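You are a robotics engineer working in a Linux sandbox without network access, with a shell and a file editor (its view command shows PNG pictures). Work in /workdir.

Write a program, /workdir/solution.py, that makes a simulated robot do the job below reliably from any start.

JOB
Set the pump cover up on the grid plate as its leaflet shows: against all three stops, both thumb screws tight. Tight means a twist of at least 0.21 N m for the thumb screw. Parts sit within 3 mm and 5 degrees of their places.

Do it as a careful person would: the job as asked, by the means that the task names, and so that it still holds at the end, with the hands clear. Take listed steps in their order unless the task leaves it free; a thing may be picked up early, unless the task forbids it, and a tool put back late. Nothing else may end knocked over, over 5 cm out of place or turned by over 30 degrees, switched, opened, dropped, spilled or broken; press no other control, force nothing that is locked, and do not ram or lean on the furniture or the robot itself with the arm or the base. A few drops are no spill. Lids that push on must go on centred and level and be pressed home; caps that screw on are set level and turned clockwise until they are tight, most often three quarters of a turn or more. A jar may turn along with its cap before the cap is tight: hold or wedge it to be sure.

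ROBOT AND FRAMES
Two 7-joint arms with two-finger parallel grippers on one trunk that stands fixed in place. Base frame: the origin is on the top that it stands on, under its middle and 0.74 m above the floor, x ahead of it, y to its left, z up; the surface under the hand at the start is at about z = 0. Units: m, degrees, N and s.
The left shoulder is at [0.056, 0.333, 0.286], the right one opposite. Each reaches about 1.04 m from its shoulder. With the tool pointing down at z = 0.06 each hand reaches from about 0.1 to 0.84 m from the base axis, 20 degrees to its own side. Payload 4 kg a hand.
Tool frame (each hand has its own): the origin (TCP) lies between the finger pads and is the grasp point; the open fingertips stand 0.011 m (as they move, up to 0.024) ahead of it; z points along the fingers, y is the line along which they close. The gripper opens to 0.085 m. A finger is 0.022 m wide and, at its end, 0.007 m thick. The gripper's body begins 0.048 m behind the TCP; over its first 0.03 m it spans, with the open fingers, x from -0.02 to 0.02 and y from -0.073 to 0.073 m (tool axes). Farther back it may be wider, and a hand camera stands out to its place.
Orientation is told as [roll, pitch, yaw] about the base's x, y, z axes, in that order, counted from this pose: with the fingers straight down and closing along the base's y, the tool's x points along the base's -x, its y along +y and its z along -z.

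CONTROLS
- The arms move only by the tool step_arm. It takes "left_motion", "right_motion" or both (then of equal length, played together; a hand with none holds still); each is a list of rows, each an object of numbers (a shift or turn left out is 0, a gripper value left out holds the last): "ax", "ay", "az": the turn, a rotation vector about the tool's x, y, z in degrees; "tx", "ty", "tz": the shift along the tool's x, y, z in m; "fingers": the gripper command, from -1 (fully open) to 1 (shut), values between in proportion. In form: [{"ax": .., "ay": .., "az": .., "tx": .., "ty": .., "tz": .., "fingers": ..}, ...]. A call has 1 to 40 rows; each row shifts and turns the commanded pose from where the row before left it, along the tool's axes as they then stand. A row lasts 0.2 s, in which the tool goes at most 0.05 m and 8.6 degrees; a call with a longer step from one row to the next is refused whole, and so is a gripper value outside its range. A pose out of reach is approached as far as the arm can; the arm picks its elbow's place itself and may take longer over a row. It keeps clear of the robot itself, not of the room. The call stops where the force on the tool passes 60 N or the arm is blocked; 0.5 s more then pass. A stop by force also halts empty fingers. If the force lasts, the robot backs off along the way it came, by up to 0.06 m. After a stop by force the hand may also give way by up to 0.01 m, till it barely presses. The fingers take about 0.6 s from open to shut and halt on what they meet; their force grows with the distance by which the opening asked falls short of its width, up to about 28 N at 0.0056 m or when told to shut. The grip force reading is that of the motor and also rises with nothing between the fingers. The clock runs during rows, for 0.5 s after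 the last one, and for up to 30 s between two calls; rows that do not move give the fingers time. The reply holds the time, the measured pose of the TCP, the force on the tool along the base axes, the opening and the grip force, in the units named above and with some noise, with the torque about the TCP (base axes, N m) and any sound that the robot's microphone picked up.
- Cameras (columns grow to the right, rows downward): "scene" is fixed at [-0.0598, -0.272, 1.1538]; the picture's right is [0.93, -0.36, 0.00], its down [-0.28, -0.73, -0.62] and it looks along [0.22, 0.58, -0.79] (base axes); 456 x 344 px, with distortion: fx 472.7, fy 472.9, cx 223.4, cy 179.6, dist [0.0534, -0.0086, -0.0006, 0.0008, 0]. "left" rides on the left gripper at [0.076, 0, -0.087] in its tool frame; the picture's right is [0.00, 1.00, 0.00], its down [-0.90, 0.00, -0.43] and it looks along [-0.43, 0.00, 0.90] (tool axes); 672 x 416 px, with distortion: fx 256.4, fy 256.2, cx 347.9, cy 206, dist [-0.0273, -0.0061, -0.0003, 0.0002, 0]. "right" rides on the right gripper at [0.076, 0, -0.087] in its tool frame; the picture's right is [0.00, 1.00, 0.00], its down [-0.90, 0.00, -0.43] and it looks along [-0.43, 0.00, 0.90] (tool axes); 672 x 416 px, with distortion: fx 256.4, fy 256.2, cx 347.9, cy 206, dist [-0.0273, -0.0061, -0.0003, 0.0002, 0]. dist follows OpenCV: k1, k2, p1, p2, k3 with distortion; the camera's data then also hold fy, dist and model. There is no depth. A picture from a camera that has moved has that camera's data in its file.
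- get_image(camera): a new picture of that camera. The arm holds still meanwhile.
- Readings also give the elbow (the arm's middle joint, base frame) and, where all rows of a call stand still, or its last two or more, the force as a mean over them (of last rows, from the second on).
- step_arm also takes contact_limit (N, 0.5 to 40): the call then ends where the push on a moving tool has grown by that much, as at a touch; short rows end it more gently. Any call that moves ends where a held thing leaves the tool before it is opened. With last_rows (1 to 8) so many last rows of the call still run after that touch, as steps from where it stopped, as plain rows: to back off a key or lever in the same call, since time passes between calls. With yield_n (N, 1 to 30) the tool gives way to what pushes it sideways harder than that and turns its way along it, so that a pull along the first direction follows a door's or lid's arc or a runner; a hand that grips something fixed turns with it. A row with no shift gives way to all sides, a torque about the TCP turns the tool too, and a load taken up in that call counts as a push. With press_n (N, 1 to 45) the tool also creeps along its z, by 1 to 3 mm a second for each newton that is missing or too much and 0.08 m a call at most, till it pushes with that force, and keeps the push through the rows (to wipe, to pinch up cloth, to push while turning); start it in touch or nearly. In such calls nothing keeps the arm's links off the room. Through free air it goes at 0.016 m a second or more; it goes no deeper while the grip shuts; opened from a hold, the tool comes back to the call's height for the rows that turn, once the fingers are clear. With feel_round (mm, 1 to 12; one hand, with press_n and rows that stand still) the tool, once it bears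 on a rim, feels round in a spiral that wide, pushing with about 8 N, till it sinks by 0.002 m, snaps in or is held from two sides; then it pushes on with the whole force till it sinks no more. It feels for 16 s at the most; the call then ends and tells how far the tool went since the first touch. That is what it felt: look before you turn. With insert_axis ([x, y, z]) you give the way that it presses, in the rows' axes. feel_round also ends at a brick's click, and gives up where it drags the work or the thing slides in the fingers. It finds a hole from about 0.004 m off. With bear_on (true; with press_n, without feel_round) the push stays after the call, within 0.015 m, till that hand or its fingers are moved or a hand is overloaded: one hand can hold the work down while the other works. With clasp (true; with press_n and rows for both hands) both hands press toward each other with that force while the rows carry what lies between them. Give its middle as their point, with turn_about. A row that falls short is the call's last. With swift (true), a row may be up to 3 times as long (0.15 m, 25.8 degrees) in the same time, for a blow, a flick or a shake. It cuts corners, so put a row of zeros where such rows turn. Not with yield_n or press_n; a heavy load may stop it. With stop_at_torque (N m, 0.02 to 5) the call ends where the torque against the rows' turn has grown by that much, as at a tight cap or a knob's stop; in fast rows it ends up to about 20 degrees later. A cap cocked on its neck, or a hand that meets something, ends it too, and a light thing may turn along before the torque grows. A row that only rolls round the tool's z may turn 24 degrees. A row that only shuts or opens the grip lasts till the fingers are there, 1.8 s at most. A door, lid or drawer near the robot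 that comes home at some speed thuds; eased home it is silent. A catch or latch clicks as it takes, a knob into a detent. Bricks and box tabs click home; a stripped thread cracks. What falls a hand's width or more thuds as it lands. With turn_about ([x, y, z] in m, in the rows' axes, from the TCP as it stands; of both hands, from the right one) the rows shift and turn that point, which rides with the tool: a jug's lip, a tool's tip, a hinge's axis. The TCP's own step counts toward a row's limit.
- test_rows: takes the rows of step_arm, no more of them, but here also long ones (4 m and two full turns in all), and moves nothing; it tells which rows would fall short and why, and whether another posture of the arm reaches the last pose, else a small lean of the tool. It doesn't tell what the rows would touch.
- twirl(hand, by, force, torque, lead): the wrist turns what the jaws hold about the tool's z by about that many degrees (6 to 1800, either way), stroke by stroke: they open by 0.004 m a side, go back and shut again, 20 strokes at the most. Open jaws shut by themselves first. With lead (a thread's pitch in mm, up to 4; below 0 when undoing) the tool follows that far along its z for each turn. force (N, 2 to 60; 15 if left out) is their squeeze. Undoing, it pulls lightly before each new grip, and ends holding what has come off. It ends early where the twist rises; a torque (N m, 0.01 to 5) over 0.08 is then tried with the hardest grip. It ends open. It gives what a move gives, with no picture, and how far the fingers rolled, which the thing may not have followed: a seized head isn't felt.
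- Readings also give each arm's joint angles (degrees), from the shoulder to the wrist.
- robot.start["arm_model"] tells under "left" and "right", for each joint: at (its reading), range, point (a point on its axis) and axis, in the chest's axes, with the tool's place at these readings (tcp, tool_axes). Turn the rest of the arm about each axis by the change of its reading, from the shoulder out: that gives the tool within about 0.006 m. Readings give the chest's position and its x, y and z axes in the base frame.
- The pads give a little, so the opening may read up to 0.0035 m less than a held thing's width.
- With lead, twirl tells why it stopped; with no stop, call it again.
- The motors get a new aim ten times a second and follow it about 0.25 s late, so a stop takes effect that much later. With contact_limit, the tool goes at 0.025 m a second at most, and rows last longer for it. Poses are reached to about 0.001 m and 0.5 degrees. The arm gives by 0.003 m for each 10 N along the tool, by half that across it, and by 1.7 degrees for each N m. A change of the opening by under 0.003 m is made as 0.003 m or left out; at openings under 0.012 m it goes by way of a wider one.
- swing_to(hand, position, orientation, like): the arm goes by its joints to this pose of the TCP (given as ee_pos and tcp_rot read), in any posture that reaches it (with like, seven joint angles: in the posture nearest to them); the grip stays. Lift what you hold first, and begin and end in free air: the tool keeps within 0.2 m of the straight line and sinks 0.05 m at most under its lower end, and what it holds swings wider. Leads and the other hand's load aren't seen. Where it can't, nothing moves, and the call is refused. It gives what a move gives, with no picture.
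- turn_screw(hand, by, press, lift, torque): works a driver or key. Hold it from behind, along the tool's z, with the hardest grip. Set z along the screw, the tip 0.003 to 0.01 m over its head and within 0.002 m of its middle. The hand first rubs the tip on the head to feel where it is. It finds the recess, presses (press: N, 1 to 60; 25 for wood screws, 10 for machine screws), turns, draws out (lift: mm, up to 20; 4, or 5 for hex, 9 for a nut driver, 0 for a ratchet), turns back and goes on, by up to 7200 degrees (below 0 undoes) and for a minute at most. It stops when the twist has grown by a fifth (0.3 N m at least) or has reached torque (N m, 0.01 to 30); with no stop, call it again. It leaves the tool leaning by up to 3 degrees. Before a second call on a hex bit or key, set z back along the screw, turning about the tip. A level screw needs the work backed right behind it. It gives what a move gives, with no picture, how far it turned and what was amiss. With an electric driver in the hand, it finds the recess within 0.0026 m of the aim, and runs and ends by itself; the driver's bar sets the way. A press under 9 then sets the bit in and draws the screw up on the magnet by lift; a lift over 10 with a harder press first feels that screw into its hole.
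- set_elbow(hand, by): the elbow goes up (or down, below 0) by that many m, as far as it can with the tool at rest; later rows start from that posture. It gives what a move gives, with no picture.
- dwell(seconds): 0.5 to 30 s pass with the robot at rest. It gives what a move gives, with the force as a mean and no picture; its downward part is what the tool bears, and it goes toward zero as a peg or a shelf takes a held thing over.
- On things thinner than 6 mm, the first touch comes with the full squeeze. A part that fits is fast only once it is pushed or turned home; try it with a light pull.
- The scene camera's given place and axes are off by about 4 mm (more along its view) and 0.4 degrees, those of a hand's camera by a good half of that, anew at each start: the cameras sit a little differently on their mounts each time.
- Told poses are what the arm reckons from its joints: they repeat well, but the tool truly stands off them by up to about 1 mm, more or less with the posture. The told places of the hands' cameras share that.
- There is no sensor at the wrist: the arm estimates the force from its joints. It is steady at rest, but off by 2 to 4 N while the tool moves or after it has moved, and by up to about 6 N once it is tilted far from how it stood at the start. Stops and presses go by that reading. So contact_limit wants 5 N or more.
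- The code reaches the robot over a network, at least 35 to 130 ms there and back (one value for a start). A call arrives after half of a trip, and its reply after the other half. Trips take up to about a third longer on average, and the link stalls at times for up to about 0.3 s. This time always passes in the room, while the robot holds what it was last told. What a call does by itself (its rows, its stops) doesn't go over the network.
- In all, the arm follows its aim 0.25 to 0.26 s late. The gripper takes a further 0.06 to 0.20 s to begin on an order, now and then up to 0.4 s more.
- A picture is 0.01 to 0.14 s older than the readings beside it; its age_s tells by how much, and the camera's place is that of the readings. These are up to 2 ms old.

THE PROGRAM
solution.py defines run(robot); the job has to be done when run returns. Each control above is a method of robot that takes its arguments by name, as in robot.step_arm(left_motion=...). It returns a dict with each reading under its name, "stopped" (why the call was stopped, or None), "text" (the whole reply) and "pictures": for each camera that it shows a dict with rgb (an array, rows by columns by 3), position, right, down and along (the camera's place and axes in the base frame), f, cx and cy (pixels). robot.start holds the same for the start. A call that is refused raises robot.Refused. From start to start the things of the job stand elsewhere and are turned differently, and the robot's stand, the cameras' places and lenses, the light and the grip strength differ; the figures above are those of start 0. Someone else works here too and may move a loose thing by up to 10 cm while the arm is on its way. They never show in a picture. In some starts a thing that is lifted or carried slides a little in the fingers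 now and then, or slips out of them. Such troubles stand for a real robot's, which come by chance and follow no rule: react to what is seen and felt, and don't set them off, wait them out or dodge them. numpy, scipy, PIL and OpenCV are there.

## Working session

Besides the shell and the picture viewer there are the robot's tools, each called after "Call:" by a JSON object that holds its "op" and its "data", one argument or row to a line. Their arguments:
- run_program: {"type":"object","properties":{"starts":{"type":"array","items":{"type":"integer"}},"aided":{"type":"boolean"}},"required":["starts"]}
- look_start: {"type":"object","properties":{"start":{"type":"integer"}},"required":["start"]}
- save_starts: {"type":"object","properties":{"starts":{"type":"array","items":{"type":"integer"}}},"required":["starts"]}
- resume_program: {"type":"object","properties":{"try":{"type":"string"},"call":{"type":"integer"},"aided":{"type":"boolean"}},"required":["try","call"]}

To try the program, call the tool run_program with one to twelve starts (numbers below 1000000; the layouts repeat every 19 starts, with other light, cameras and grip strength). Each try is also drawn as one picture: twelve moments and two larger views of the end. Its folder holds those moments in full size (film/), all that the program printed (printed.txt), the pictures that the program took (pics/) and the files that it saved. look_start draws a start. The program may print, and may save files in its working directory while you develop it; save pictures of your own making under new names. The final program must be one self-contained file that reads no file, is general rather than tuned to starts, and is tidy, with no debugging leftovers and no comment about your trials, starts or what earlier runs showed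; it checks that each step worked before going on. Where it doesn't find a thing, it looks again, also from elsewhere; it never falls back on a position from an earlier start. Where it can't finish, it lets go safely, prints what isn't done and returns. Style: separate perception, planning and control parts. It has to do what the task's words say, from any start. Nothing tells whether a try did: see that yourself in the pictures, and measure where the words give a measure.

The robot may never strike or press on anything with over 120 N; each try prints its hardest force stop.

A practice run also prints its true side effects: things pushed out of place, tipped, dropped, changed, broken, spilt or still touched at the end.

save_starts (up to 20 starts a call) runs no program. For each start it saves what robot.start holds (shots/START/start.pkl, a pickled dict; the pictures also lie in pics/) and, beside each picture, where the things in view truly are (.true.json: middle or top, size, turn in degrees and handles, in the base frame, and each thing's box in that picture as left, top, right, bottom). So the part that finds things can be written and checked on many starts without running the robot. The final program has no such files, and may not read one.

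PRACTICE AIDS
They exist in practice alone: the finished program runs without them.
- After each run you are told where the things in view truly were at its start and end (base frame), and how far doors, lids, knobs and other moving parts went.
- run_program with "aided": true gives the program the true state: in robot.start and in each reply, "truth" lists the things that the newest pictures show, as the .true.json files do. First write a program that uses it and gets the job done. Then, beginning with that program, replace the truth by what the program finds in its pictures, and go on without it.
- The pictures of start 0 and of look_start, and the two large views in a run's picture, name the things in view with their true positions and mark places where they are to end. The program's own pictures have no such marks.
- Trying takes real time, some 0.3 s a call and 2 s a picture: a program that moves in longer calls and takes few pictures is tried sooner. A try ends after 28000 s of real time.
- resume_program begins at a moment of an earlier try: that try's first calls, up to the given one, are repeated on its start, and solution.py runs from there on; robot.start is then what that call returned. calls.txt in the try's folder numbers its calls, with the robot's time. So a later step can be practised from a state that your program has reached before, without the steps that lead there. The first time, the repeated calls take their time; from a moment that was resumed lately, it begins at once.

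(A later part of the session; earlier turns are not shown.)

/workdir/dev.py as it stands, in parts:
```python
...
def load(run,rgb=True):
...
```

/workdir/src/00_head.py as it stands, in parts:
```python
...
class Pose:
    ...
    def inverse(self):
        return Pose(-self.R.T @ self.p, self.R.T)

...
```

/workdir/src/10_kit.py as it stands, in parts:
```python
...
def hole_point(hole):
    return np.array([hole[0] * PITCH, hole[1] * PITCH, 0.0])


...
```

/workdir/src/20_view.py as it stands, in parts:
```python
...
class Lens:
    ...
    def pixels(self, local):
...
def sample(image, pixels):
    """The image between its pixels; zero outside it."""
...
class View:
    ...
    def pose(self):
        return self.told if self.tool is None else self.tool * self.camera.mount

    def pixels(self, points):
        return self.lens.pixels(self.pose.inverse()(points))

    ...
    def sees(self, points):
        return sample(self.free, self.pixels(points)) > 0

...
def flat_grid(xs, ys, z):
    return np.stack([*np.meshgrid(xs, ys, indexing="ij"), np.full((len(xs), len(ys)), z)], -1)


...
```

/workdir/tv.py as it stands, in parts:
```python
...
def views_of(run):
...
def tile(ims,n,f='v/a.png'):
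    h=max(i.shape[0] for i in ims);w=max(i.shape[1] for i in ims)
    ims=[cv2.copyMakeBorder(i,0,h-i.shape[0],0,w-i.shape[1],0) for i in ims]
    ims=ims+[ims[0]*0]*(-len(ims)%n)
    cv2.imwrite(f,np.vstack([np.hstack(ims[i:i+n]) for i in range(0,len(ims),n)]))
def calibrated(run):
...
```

View /workdir/runs/008_start13/film.png

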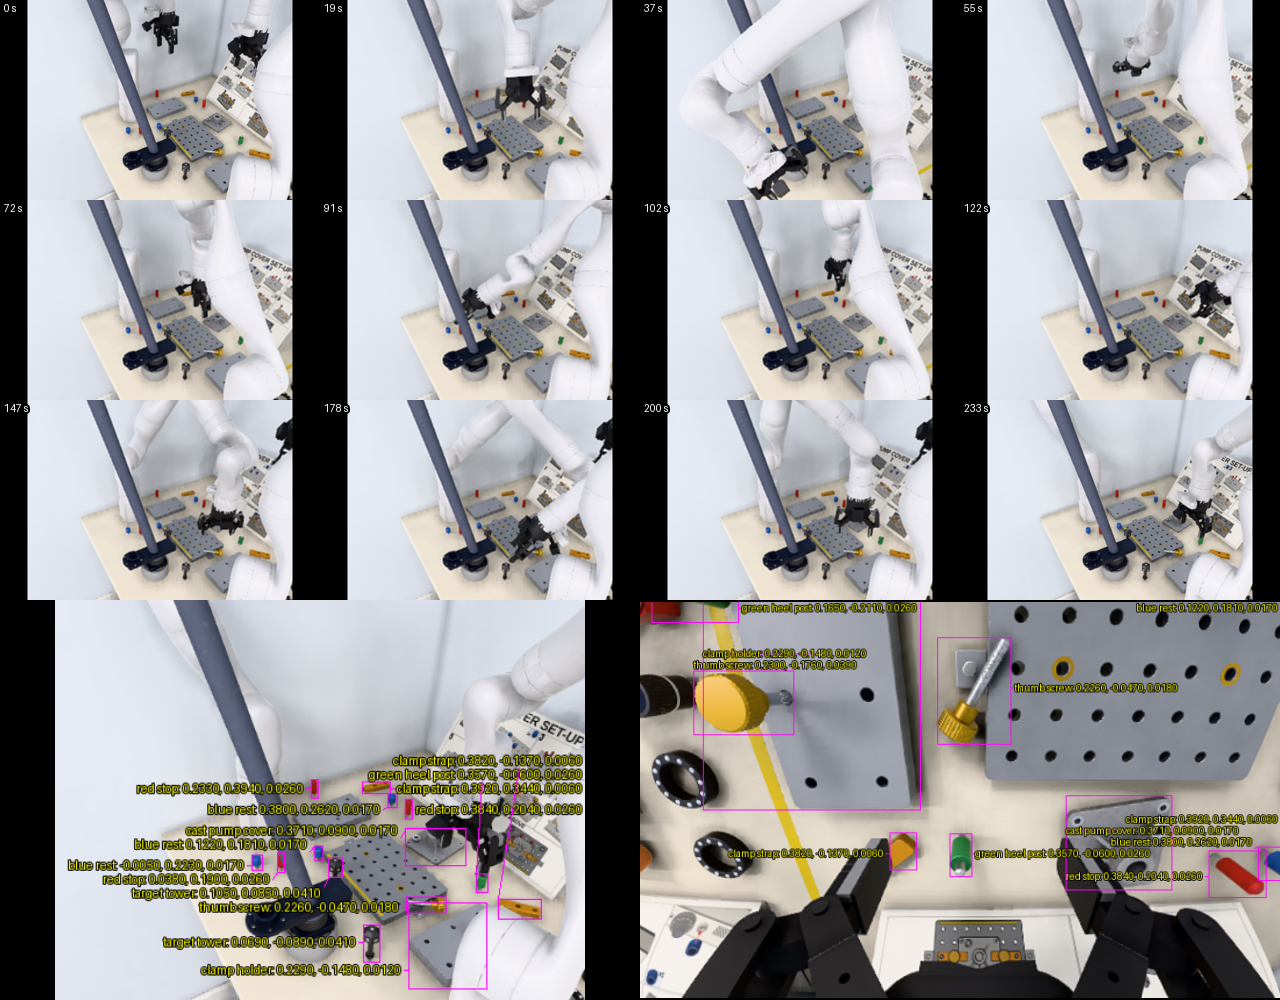

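```bash
cd /workdir
cat > t.py <<'E'
import json,glob,numpy as np,collections
JOB='rest stop post cover strap screw tower'.split()
other=collections.defaultdict(set)
for s in range(19):
    T={}
    for f in glob.glob(f'shots/{s}/pics/*.true.json'):
        for t in json.load(open(f))['things']: T[(t['name'],tuple(t['centre']))]=t
    T=list(T.values())
    job=[t for t in T if t['name'].split()[-1] in JOB]; oth=[t for t in T if t not in job]
    for t in oth: other[t['name']].add((tuple(t['size']),t['foot_top_z'][1]))
    out=[]
    for t in job:
        c=np.array(t['centre'][:2])
        def gap(o):
            d=c-o['centre'][:2];a=np.radians(o['yaw']);l=np.abs([d[0]*np.cos(a)+d[1]*np.sin(a),-d[0]*np.sin(a)+d[1]*np.cos(a)])
            sz=np.array(o['size'][:2])
            return np.linalg.norm(np.maximum(l-sz/2,0))
        o=min([o for o in T if o is not t and 'leaflet' not in o['name']],key=gap)
        n=t['name'].split()[-1]
        if t['tilt']!=0 or t['foot_top_z'][0]>0.001 or gap(o)<0.03: out.append(f"{n} T{t['tilt']} f{t['foot_top_z'][0]*1e3:.0f}"+(f" [{o['name'].split()[-1]} {gap(o)*1e3:.0f}]" if gap(o)<0.03 else ''))
    print(s,len(job),'; '.join(out))
for k,v in other.items(): print(k,sorted(v)[:2],max(x[1] for x in v))
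E
python3 t.py
```

```text
0 15 stop T90 f-2; screw T0 f4; screw T0 f4
1 15 rest T180 f0; post T0 f0 [cover 25]; screw T80 f-15; screw T80 f-13
2 15 stop T90 f-3; screw T101 f-3; screw T0 f4
3 15 rest T0 f0 [stop 28]; stop T0 f0 [rest 29]; screw T0 f4; screw T80 f-11
4 15 post T0 f3; post T0 f0 [strap 20]; strap T0 f0 [post 25]; screw T80 f-15; screw T0 f4
5 15 rest T0 f0 [strap 30]; screw T80 f-10; screw T80 f-15
6 14 rest T180 f0; stop T90 f-3; post T90 f-2 [cover 20]; strap T0 f0 [rest 28]; post T90 f-2; screw T80 f-15; screw T0 f4
7 15 screw T98 f-6; screw T0 f4
8 15 stop T90 f-2; tower T97 f-1 [strap 0]; strap T0 f0 [tower 14]; screw T80 f-13; screw T80 f-10
9 15 rest T90 f-4; stop T0 f7; stop T0 f0 [post 15]; post T90 f0 [stop 17]; screw T80 f-14; screw T80 f-10
10 15 stop T0 f7 [holder 0]; screw T80 f-16; screw T62 f-8
11 15 stop T90 f-3 [holder 26]; stop T0 f0 [holder 22]; screw T80 f-13; screw T0 f4
12 13 rest T180 f0; tower T84 f-6; screw T98 f-4; screw T0 f4
13 15 screw T98 f-3; screw T0 f4
14 15 rest T0 f0 [holder 29]; tower T84 f-13; post T0 f5; screw T0 f4; screw T80 f-14
15 15 rest T0 f0 [holder 26]; stop T90 f-2 [holder 25]; tower T0 f0 [strap 5]; strap T0 f0 [cover 24]; tower T0 f0 [strap 23]; strap T0 f0 [tower 17]; screw T80 f-14; screw T80 f-14
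16 15 stop T0 f0 [stop 14]; stop T90 f-3 [stop 15]; tower T106 f-8 [stop 25]; post T0 f0 [tower 25]; screw T80 f-16; screw T0 f4 [holder 0]
17 15 rest T90 f-2; stop T0 f7 [holder 0]; stop T0 f0 [holder 26]; post T0 f0 [strap 7]; strap T0 f0 [post 21]; screw T6 f-2; screw T0 f4
18 15 rest T180 f0; screw T0 f4; screw T80 f-13
lamp ring [((0.052, 0.052, 0.012), 0.012)] 0.012
set-up leaflet [((0.42, 0.193, 0.265), 0.265)] 0.265
rest and stop holder [((0.096, 0.17, 0.02), 0.02)] 0.02
camera lens [((0.027, 0.027, 0.041), 0.041)] 0.041
clamp holder [((0.096, 0.17, 0.024), 0.024)] 0.024
```

```bash
cd /workdir && cat > t.py <<'E'
from tv import *
ims=[]
for run in ['008_start6','008_start13','008_start14']:
    rig,V,st,P=calibrated('runs/'+run)
    pl=list(P.values())[0]
    us=np.arange(-.215,.215,.0004); ss=np.arange(.32,-.0,-.0004)
    U,S=np.meshgrid(us,ss); a=np.radians(33)
    pts=pl(np.stack([U,0.23+S*np.sin(a),S*np.cos(a)-0.016],-1))
    best=np.zeros(U.shape);im=np.zeros(U.shape+(3,),np.uint8)
    sc=[]
    for v in V:
        line=v.pose.p-pts;d=np.linalg.norm(line,axis=-1);n=pl.R@[0,-np.cos(a),np.sin(a)]
        loc=v.pose.inverse()(pts)
        q=v.sees(pts)*np.maximum(line@n,0)/d**2*(loc[...,2]>0.03)
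        sc.append(q)
    order=np.argsort([-q.sum() for q in sc])[:4]
    for i in order:
        q=sc[i];m=q>best*1.3
        im[m]=sample(V[i].rgb,V[i].pixels(pts))[m];best[m]=q[m]
    ims.append(cv2.resize(im[:,:,::-1],None,fx=.75,fy=.75,interpolation=cv2.INTER_AREA))
tile(ims,2)
E
python3 t.py
```

```text
left [ 1.9943 -0.3684 -3.4404] [0.313  0.4196 0.0159] -90.02473008989149
left [ 0.6188 -0.2335 -1.0034] [0.213  0.07   0.0158] -90.05879683202122
right [ 1.2115 -1.3076 -1.7199] [0.213  0.0697 0.0162] -90.03346068115677
left [ 0.7143 -1.4133 -4.2068] [0.3128 0.07   0.0157] -89.94029186998081
right [-0.3391 -0.1008 -1.8795] [0.3128 0.0698 0.016 ] -89.98515306459105
```

View /workdir/v/a.png

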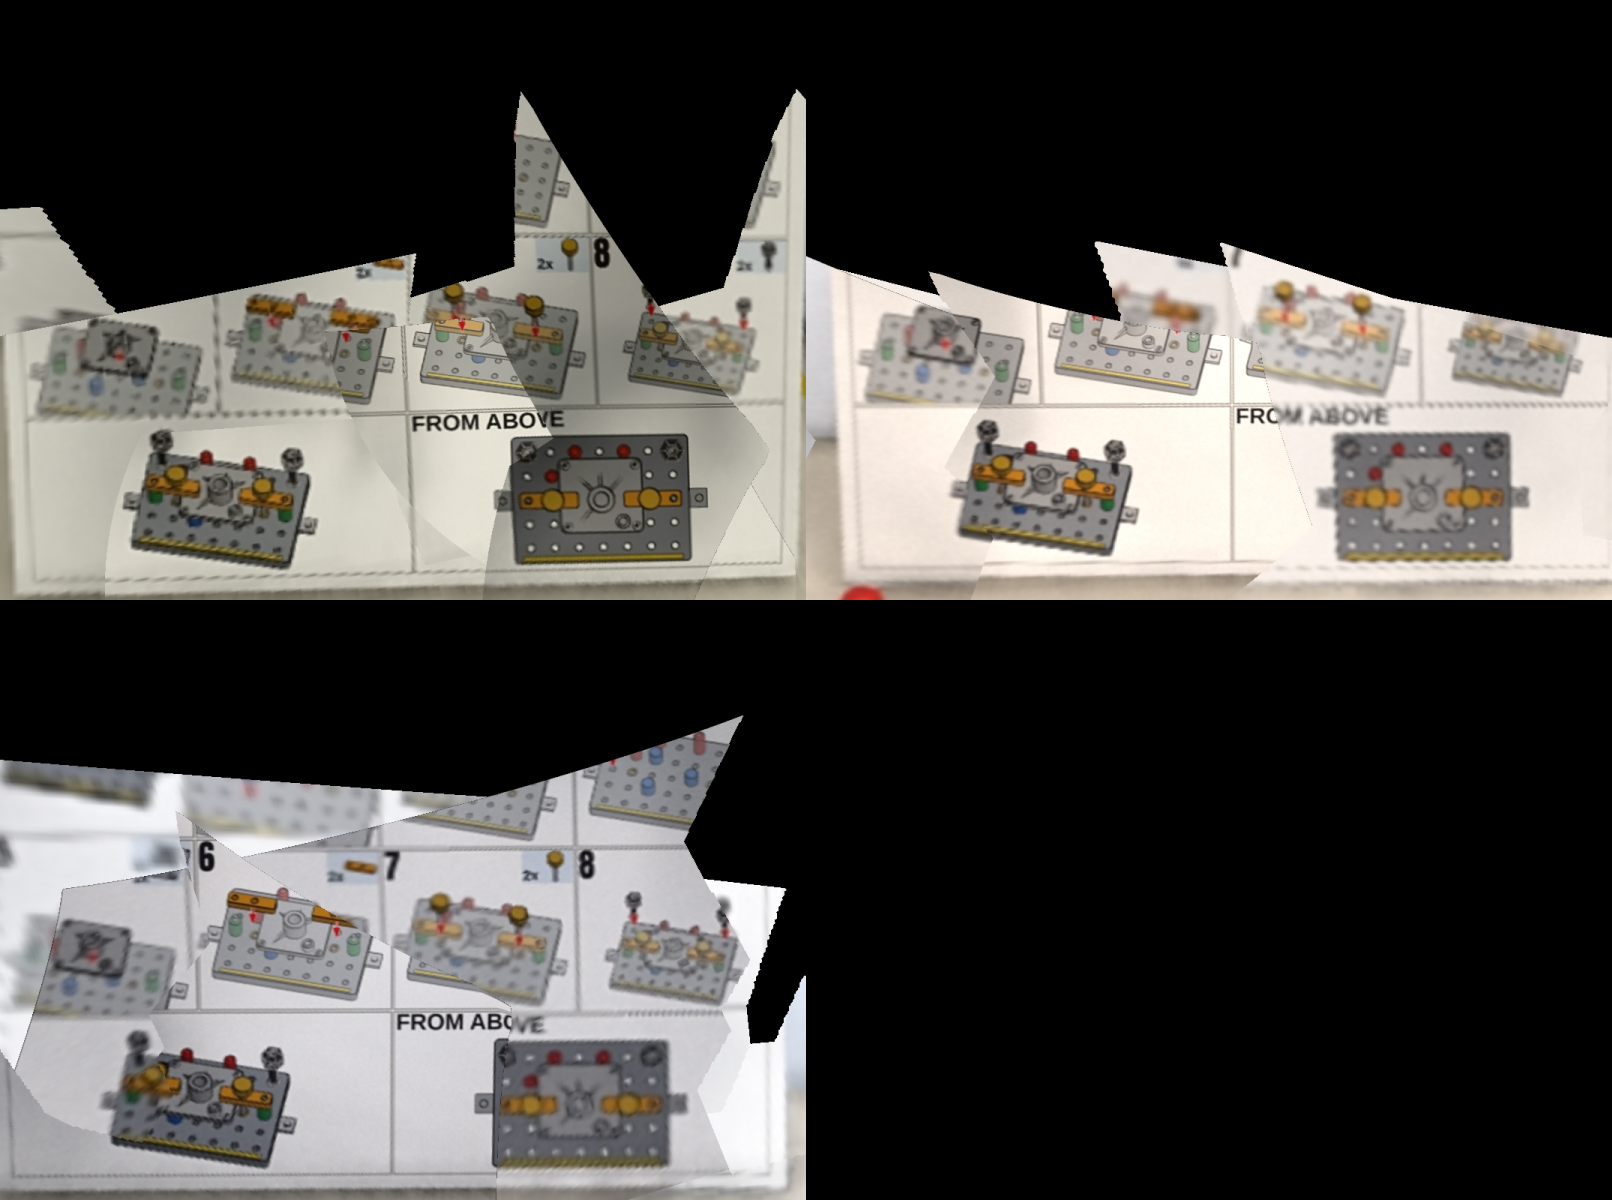

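```bash
cd /workdir && cat > t.py <<'E'
from tv import *
ims=[]
for run,ids in [('008_start6',[1,4,27]),('008_start13',[2,24,40]),('008_start14',[3,7,36])]:
    rig,V,st=views_of('runs/'+run); print(len(V))
    ims+=[V[i].rgb[:,:,::-1] for i in ids]
tile(ims,3)
E
python3 t.py
```

```text
38
42
48
```

View /workdir/v/a.png

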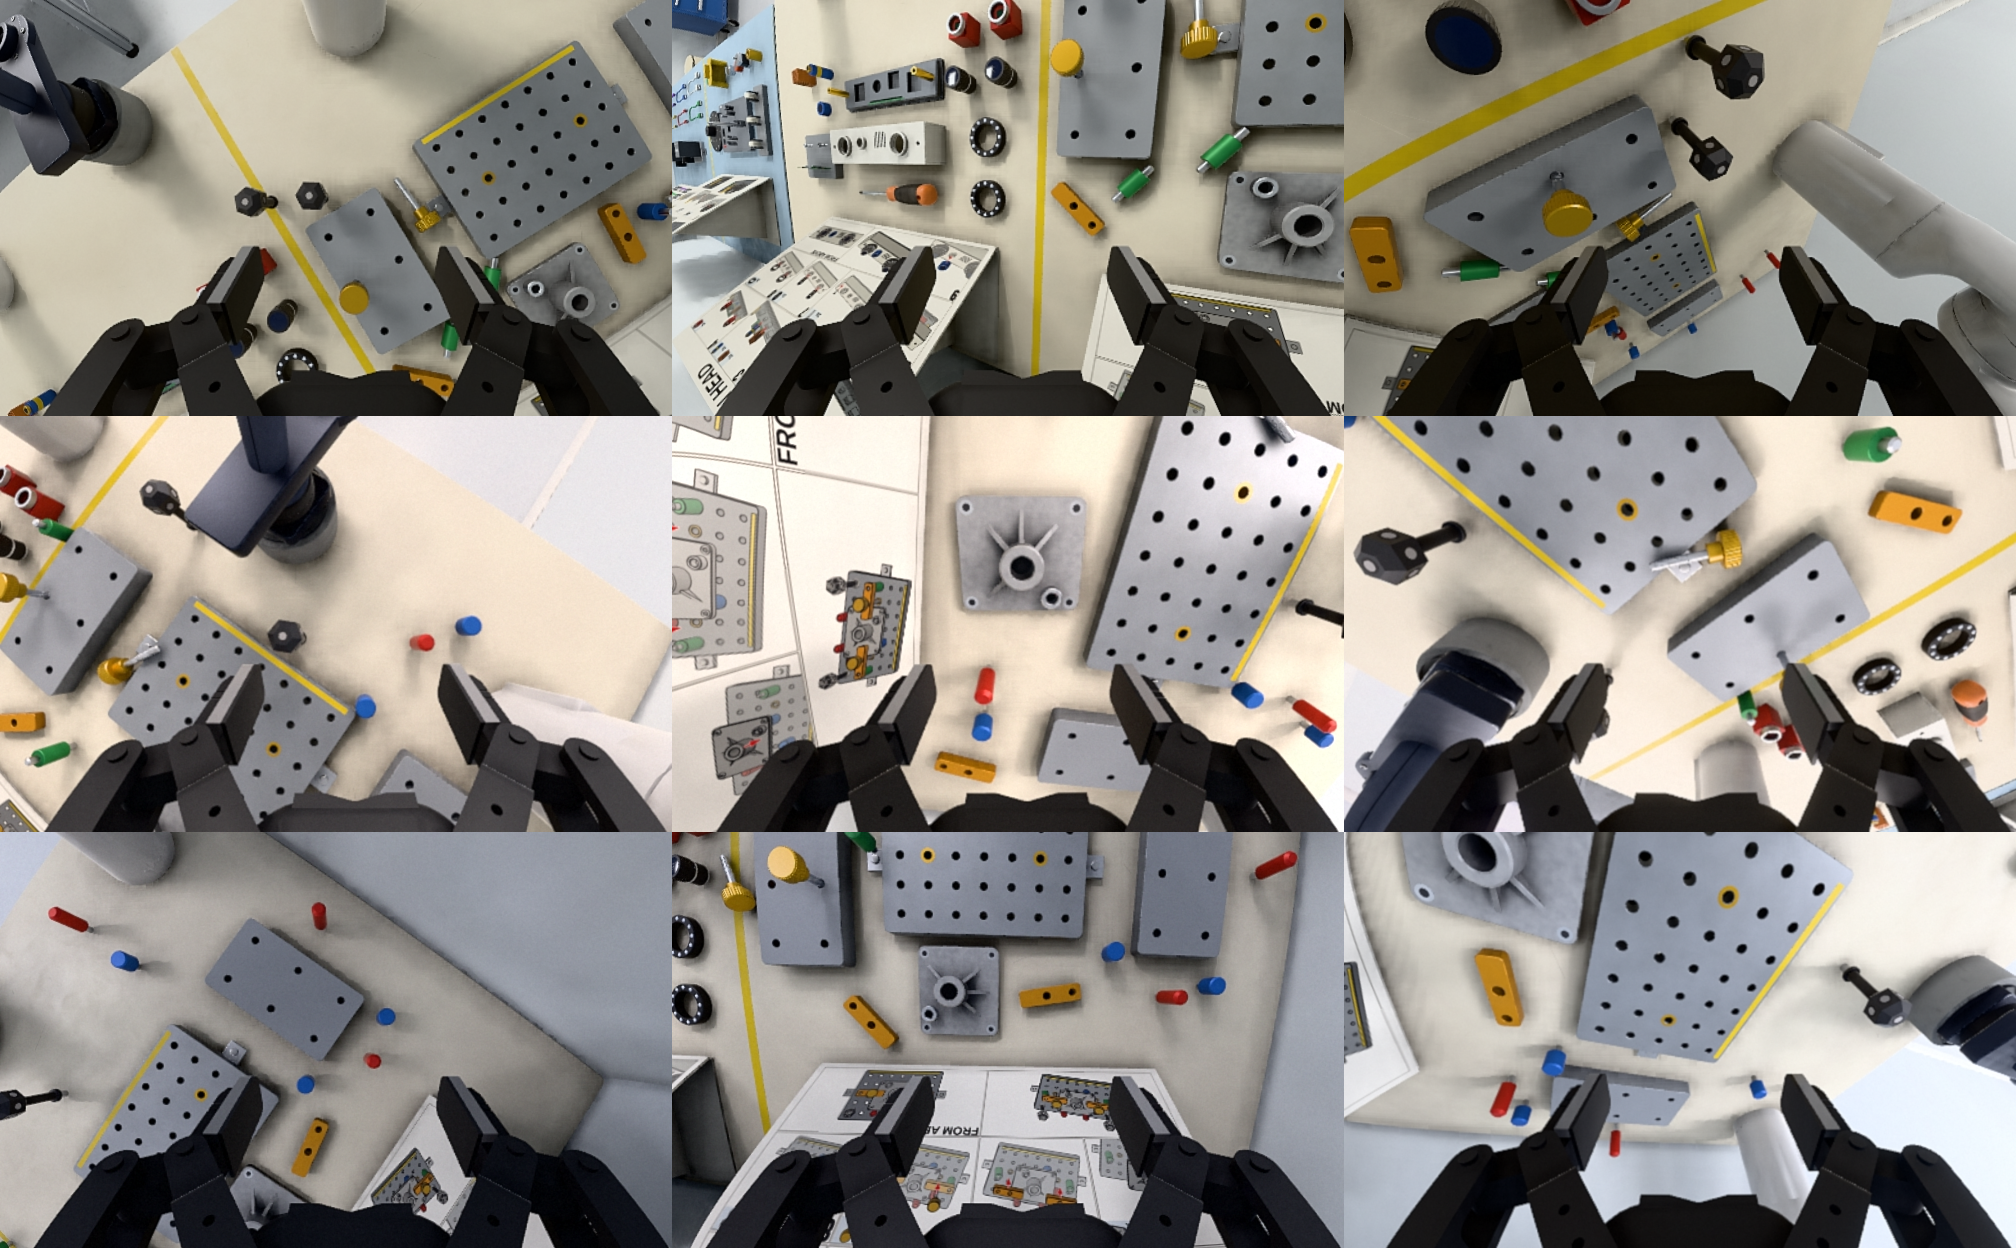

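```bash
cd /workdir && cat > t.py <<'E'
from tv import *
import matplotlib
E
python3 t.py; cat > t.py <<'E'
from tv import *
def feat(c):
    c=np.log(np.asarray(c,float)+8); return np.array([c[0]-c[1],c[2]-c[1],c.max()])
for run in ['007_start1','008_start6','008_start13','008_start14']:
    rig,V,st,P=calibrated('runs/'+run)
    pl=list(P.values())[0]
    between = pl(np.array([hole_point((u + .5, v + .5)) for u in range(-3, 3) for v in range(-2, 2)]))
    bench=pl(flat_grid(np.arange(-.35,.28,.02),np.arange(-.2,.2,.02),-.016).reshape(-1,3))
    tape=pl(np.array([(u,-.0735,0) for u in np.linspace(-.09,.09,9)]))
    for side in P:
        D={}
        for v in V:
            if v.side!=side: continue
            def add(n,pts,least=1):
                ok=v.sees(pts)&(v.pose.inverse()(pts)[:,2]>0.05)&(np.linalg.norm(pts-v.pose.p,axis=1)<0.4)
                if ok.sum()>=least: D.setdefault(n,[]).append(np.median(sample(v.rgb,v.pixels(pts[ok])),0))
            add('plate',between,12);add('bench',bench,60);add('stripe',tape,5)
            for t in v.truth or []:
                n=t['name'].split()[-1];c=np.array([t['centre']])
                if n in('rest','stop','post'): add(n,c+[0,0,0.003])
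                if n=='strap': add(n,c+np.array([[-.02*np.cos(np.radians(t['yaw'])),-.02*np.sin(np.radians(t['yaw'])),.006]]))
                if n=='screw' and t['tilt']==0: add(n,c+[0,0,.03])
                if n=='tower' and t['tilt']==0: add(n,c+[0,0,.02])
        print(run,side)
        for n,c in D.items():
            f=np.array([feat(x) for x in c]);q=np.percentile(f,[15,50,85],axis=0)
            print(f'  {n:7s}',np.median(c,0).round(),*[q[:,k].round(2) for k in range(3)])
E
python3 t.py
```

```text
left [-1.1992  0.3144  1.5076] [0.3131 0.0702 0.0159] -89.94471316974696
right [-2.3021  1.5315 -0.9292] [0.3121 0.0705 0.0159] -89.89858330133256
007_start1 left
  bench   [152. 156. 164.] [-0.03 -0.01  0.03] [-0.    0.06  0.09] [5.08 5.17 5.21]
  stripe  [218. 191.  58.] [0.12 0.12 0.13] [-1.39 -1.09 -0.97] [5.4  5.42 5.47]
  rest    [ 43.  72. 119.] [-1.   -0.25 -0.14] [0.4 0.5 0.7] [4.71 4.84 5.17]
  stop    [144.  27.  18.] [1.36 1.44 1.51] [-0.34 -0.28 -0.13] [4.96 5.02 5.06]
  plate   [135. 141. 158.] [-0.04 -0.04 -0.03] [0.11 0.11 0.11] [5.06 5.11 5.17]
  post    [ 34. 114.  61.] [-1.16 -1.04 -0.72] [-0.59 -0.55 -0.4 ] [4.62 4.8  4.98]
  strap   [180. 122.  30.] [0.35 0.36 0.37] [-1.37 -1.24 -1.16] [5.17 5.23 5.29]
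  tower   [50. 48. 55.] [0.   0.02 0.06] [0.06 0.11 0.17] [3.76 4.14 5.08]
007_start1 right
  plate   [144. 148. 160.] [-0.03 -0.02 -0.01] [0.07 0.08 0.08] [5.06 5.13 5.21]
  bench   [168. 164. 163.] [0.01 0.04 0.04] [-0.05 -0.01  0.06] [5.08 5.18 5.33]
  stripe  [221. 194.  70.] [0.13 0.14 0.15] [-1.51 -1.   -0.77] [5.4  5.43 5.51]
  rest    [ 30.  62. 111.] [-1.07 -0.9  -0.11] [0.31 0.64 0.67] [4.6  4.78 5.17]
  stop    [139.  27.  16.] [1.19 1.43 1.55] [-0.46 -0.32 -0.12] [4.89 4.99 5.15]
  post    [26. 95. 52.] [-1.3  -1.15 -0.98] [-0.65 -0.54 -0.5 ] [4.47 4.63 4.78]
  tower   [42. 40. 50.] [0.01 0.03 0.08] [0.05 0.1  0.15] [3.74 4.05 4.73]
  strap   [178. 118.  24.] [0.38 0.38 0.39] [-1.47 -1.43 -1.36] [5.18 5.23 5.31]
left [ 1.9943 -0.3684 -3.4404] [0.313  0.4196 0.0159] -90.02473008989149
008_start6 left
  plate   [108. 113. 114.] [-0.05 -0.04 -0.03] [0.01 0.02 0.02] [4.74 4.8  4.97]
  bench   [136. 134. 128.] [-0.01  0.01  0.03] [-0.11 -0.04 -0.01] [4.87 4.97 5.17]
  stripe  [174. 156.  30.] [0.09 0.12 0.13] [-1.76 -1.39 -0.78] [5.1  5.2  5.25]
  rest    [27. 58. 95.] [-1.08 -0.22 -0.03] [0.11 0.47 0.62] [4.24 4.63 5.02]
  stop    [142.  30.  17.] [1.22 1.35 1.4 ] [-0.66 -0.43 -0.35] [4.86 5.01 5.11]
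  tower   [34. 28. 22.] [0.02 0.06 0.14] [-0.3  -0.09 -0.01] [3.42 3.73 4.31]
  strap   [159. 108.  14.] [0.36 0.36 0.37] [-1.8  -1.7  -1.47] [5.02 5.12 5.21]
  screw   [159. 128.  25.] [0.2  0.22 0.23] [-1.95 -1.42 -0.93] [4.86 5.12 5.42]
  post    [ 32. 112.  55.] [-1.2  -1.1  -0.99] [-0.69 -0.64 -0.61] [4.64 4.78 4.88]
left [ 0.6188 -0.2335 -1.0034] [0.213  0.07   0.0158] -90.05879683202122
right [ 1.2115 -1.3076 -1.7199] [0.213  0.0697 0.0162] -90.03346068115677
008_start13 left
  stop    [162.  38.  25.] [1.31 1.35 1.39] [-0.45 -0.37 -0.32] [5.07 5.14 5.23]
  plate   [148. 150. 158.] [-0.02 -0.01 -0.01] [0.05 0.05 0.05] [5.02 5.11 5.15]
  bench   [172. 169. 167.] [0.01 0.03 0.06] [-0.03  0.    0.01] [5.12 5.19 5.31]
  stripe  [222. 190.  42.] [0.15 0.15 0.16] [-1.56 -1.36 -1.23] [5.36 5.44 5.49]
  rest    [ 29.  63. 126.] [-1.02 -0.81 -0.62] [0.58 0.6  0.64] [4.72 4.9  5.12]
  post    [ 50. 128.  65.] [-1.25 -0.89 -0.44] [-0.67 -0.62 -0.29] [4.45 4.91 5.07]
  tower   [42. 40. 43.] [0.01 0.06 0.11] [-0.04  0.    0.08] [3.64 3.95 4.21]
  screw   [241. 190.  87.] [0.23 0.23 0.24] [-0.93 -0.73 -0.68] [5.4  5.52 5.53]
  strap   [220. 148.  39.] [0.38 0.38 0.39] [-1.31 -1.2  -1.11] [5.4  5.43 5.46]
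008_start13 right
  plate   [146. 146. 152.] [-0.    0.    0.01] [0.02 0.03 0.04] [5.01 5.07 5.23]
  bench   [174. 163. 156.] [0.03 0.06 0.07] [-0.06 -0.03  0.  ] [5.11 5.2  5.31]
  stripe  [219. 184.  35.] [0.16 0.17 0.17] [-1.64 -1.49 -1.21] [5.37 5.43 5.48]
  rest    [ 32.  82. 158.] [-0.93 -0.86 -0.78] [0.58 0.6  0.62] [4.72 5.12 5.24]
  stop    [162.  34.  20.] [1.31 1.4  1.48] [-0.56 -0.46 -0.21] [5.03 5.14 5.31]
  post    [ 32. 110.  54.] [-1.11 -1.03 -0.99] [-0.73 -0.66 -0.6 ] [4.63 4.77 4.82]
  tower   [42. 40. 46.] [0.02 0.05 0.15] [-0.15  0.05  0.1 ] [3.69 3.98 4.42]
  strap   [210. 138.  28.] [0.39 0.4  0.4 ] [-1.52 -1.43 -1.12] [5.33 5.38 5.46]
  screw   [218. 166.  39.] [0.15 0.26 0.27] [-1.52 -1.31 -0.58] [5.33 5.42 5.51]
left [ 0.7143 -1.4133 -4.2068] [0.3128 0.07   0.0157] -89.94029186998081
right [-0.3391 -0.1008 -1.8795] [0.3128 0.0698 0.016 ] -89.98515306459105
008_start14 left
  bench   [185. 182. 190.] [-0.03  0.    0.02] [-0.04  0.05  0.08] [5.2  5.29 5.43]
  stripe  [245. 216.  60.] [0.09 0.11 0.12] [-1.47 -1.22 -1.02] [5.47 5.53 5.57]
  rest    [ 25.  76. 151.] [-0.98 -0.96 -0.9 ] [0.63 0.64 0.66] [5.01 5.07 5.27]
  stop    [169.  37.  24.] [1.23 1.33 1.43] [-0.41 -0.32 -0.12] [5.02 5.18 5.26]
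  strap   [200. 139.  28.] [0.35 0.35 0.36] [-1.45 -1.38 -1.26] [5.23 5.34 5.41]
  plate   [150. 158. 175.] [-0.05 -0.05 -0.05] [0.09 0.1  0.1 ] [5.15 5.21 5.28]
  post    [ 33. 117.  65.] [-1.21 -1.09 -1.  ] [-0.66 -0.52 -0.48] [4.71 4.83 4.93]
  tower   [35. 35. 37.] [0.   0.02 0.06] [0.02 0.06 0.1 ] [3.74 3.82 5.17]
  screw   [192. 156.  39.] [0.2  0.2  0.21] [-1.47 -1.28 -1.08] [5.23 5.3  5.47]
008_start14 right
  plate   [115. 121. 134.] [-0.05 -0.04 -0.03] [0.09 0.1  0.1 ] [4.87 4.96 5.08]
  bench   [137. 134. 138.] [-0.01  0.02  0.03] [-0.03  0.    0.07] [4.94 5.   5.14]
  stripe  [180. 158.  33.] [0.12 0.13 0.13] [-1.57 -1.45 -1.18] [5.2  5.24 5.28]
  post    [18. 82. 44.] [-1.47 -1.25 -1.05] [-0.63 -0.52 -0.47] [4.29 4.5  4.74]
  tower   [24. 25. 34.] [-0.05 -0.01  0.  ] [0.08 0.13 0.21] [3.3  3.73 3.99]
  screw   [170. 135.  26.] [0.21 0.22 0.22] [-1.56 -1.35 -0.92] [5.08 5.18 5.33]
  rest    [ 15.  64. 136.] [-1.23 -1.14 -0.9 ] [0.66 0.68 0.7 ] [4.7  4.97 5.13]
  stop    [118.  21.  12.] [1.36 1.5  1.58] [-0.5  -0.43 -0.16] [4.68 4.84 4.95]
  strap   [157. 106.  16.] [0.36 0.37 0.37] [-1.63 -1.57 -1.45] [5.06 5.11 5.17]Traceback (most recent call last):
  File "/workdir/t.py", line 2, in <module>
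    import matplotlib
ModuleNotFoundError: No module named 'matplotlib'
```

```bash
cd /workdir && cat > t.py <<'E'
from tv import *
def ramp(x,a,b): return np.clip((x-a)/(b-a),0,1)
ims=[]
for run,ids in [('007_start1',[1,20]),('008_start6',[4,27]),('008_start13',[2,40]),('008_start14',[3,36])]:
    rig,V,st,P=calibrated('runs/'+run)
    pl=list(P.values())[0]
    between = pl(np.array([hole_point((u + .5, v + .5)) for u in range(-3, 3) for v in range(-2, 2)]))
    for i in ids:
        v=V[i]
        c=np.concatenate([sample(w.rgb,w.pixels(between))[w.sees(between)] for w in V if w.side==v.side]).astype(float)+8
        white=np.median(c/c[:,1:2],0)
        im=(cv2.GaussianBlur(v.rgb.astype(np.float32),(0,0),0.7)+8)/white
        A=np.log(im[...,0]/im[...,1]);B=np.log(im[...,2]/im[...,1]);Lm=im.max(-1)/np.percentile(im[...,1][v.free>0],80)
        g=lambda x,a,b:cv2.applyColorMap((ramp(x,a,b)*255).astype(np.uint8),cv2.COLORMAP_TURBO)
        ims+=[v.rgb[:,:,::-1],g(B-A,-.5,.1),g(Lm,0,1)]
        ims[-3:]=[cv2.resize(x,None,fx=.6,fy=.6,interpolation=cv2.INTER_AREA) for x in ims[-3:]]
ims=[np.hstack(ims[i:i+3]) for i in range(0,len(ims),3)]
tile(ims[:6],1)
E
python3 t.py >/dev/null
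```

```text
(no output)
```

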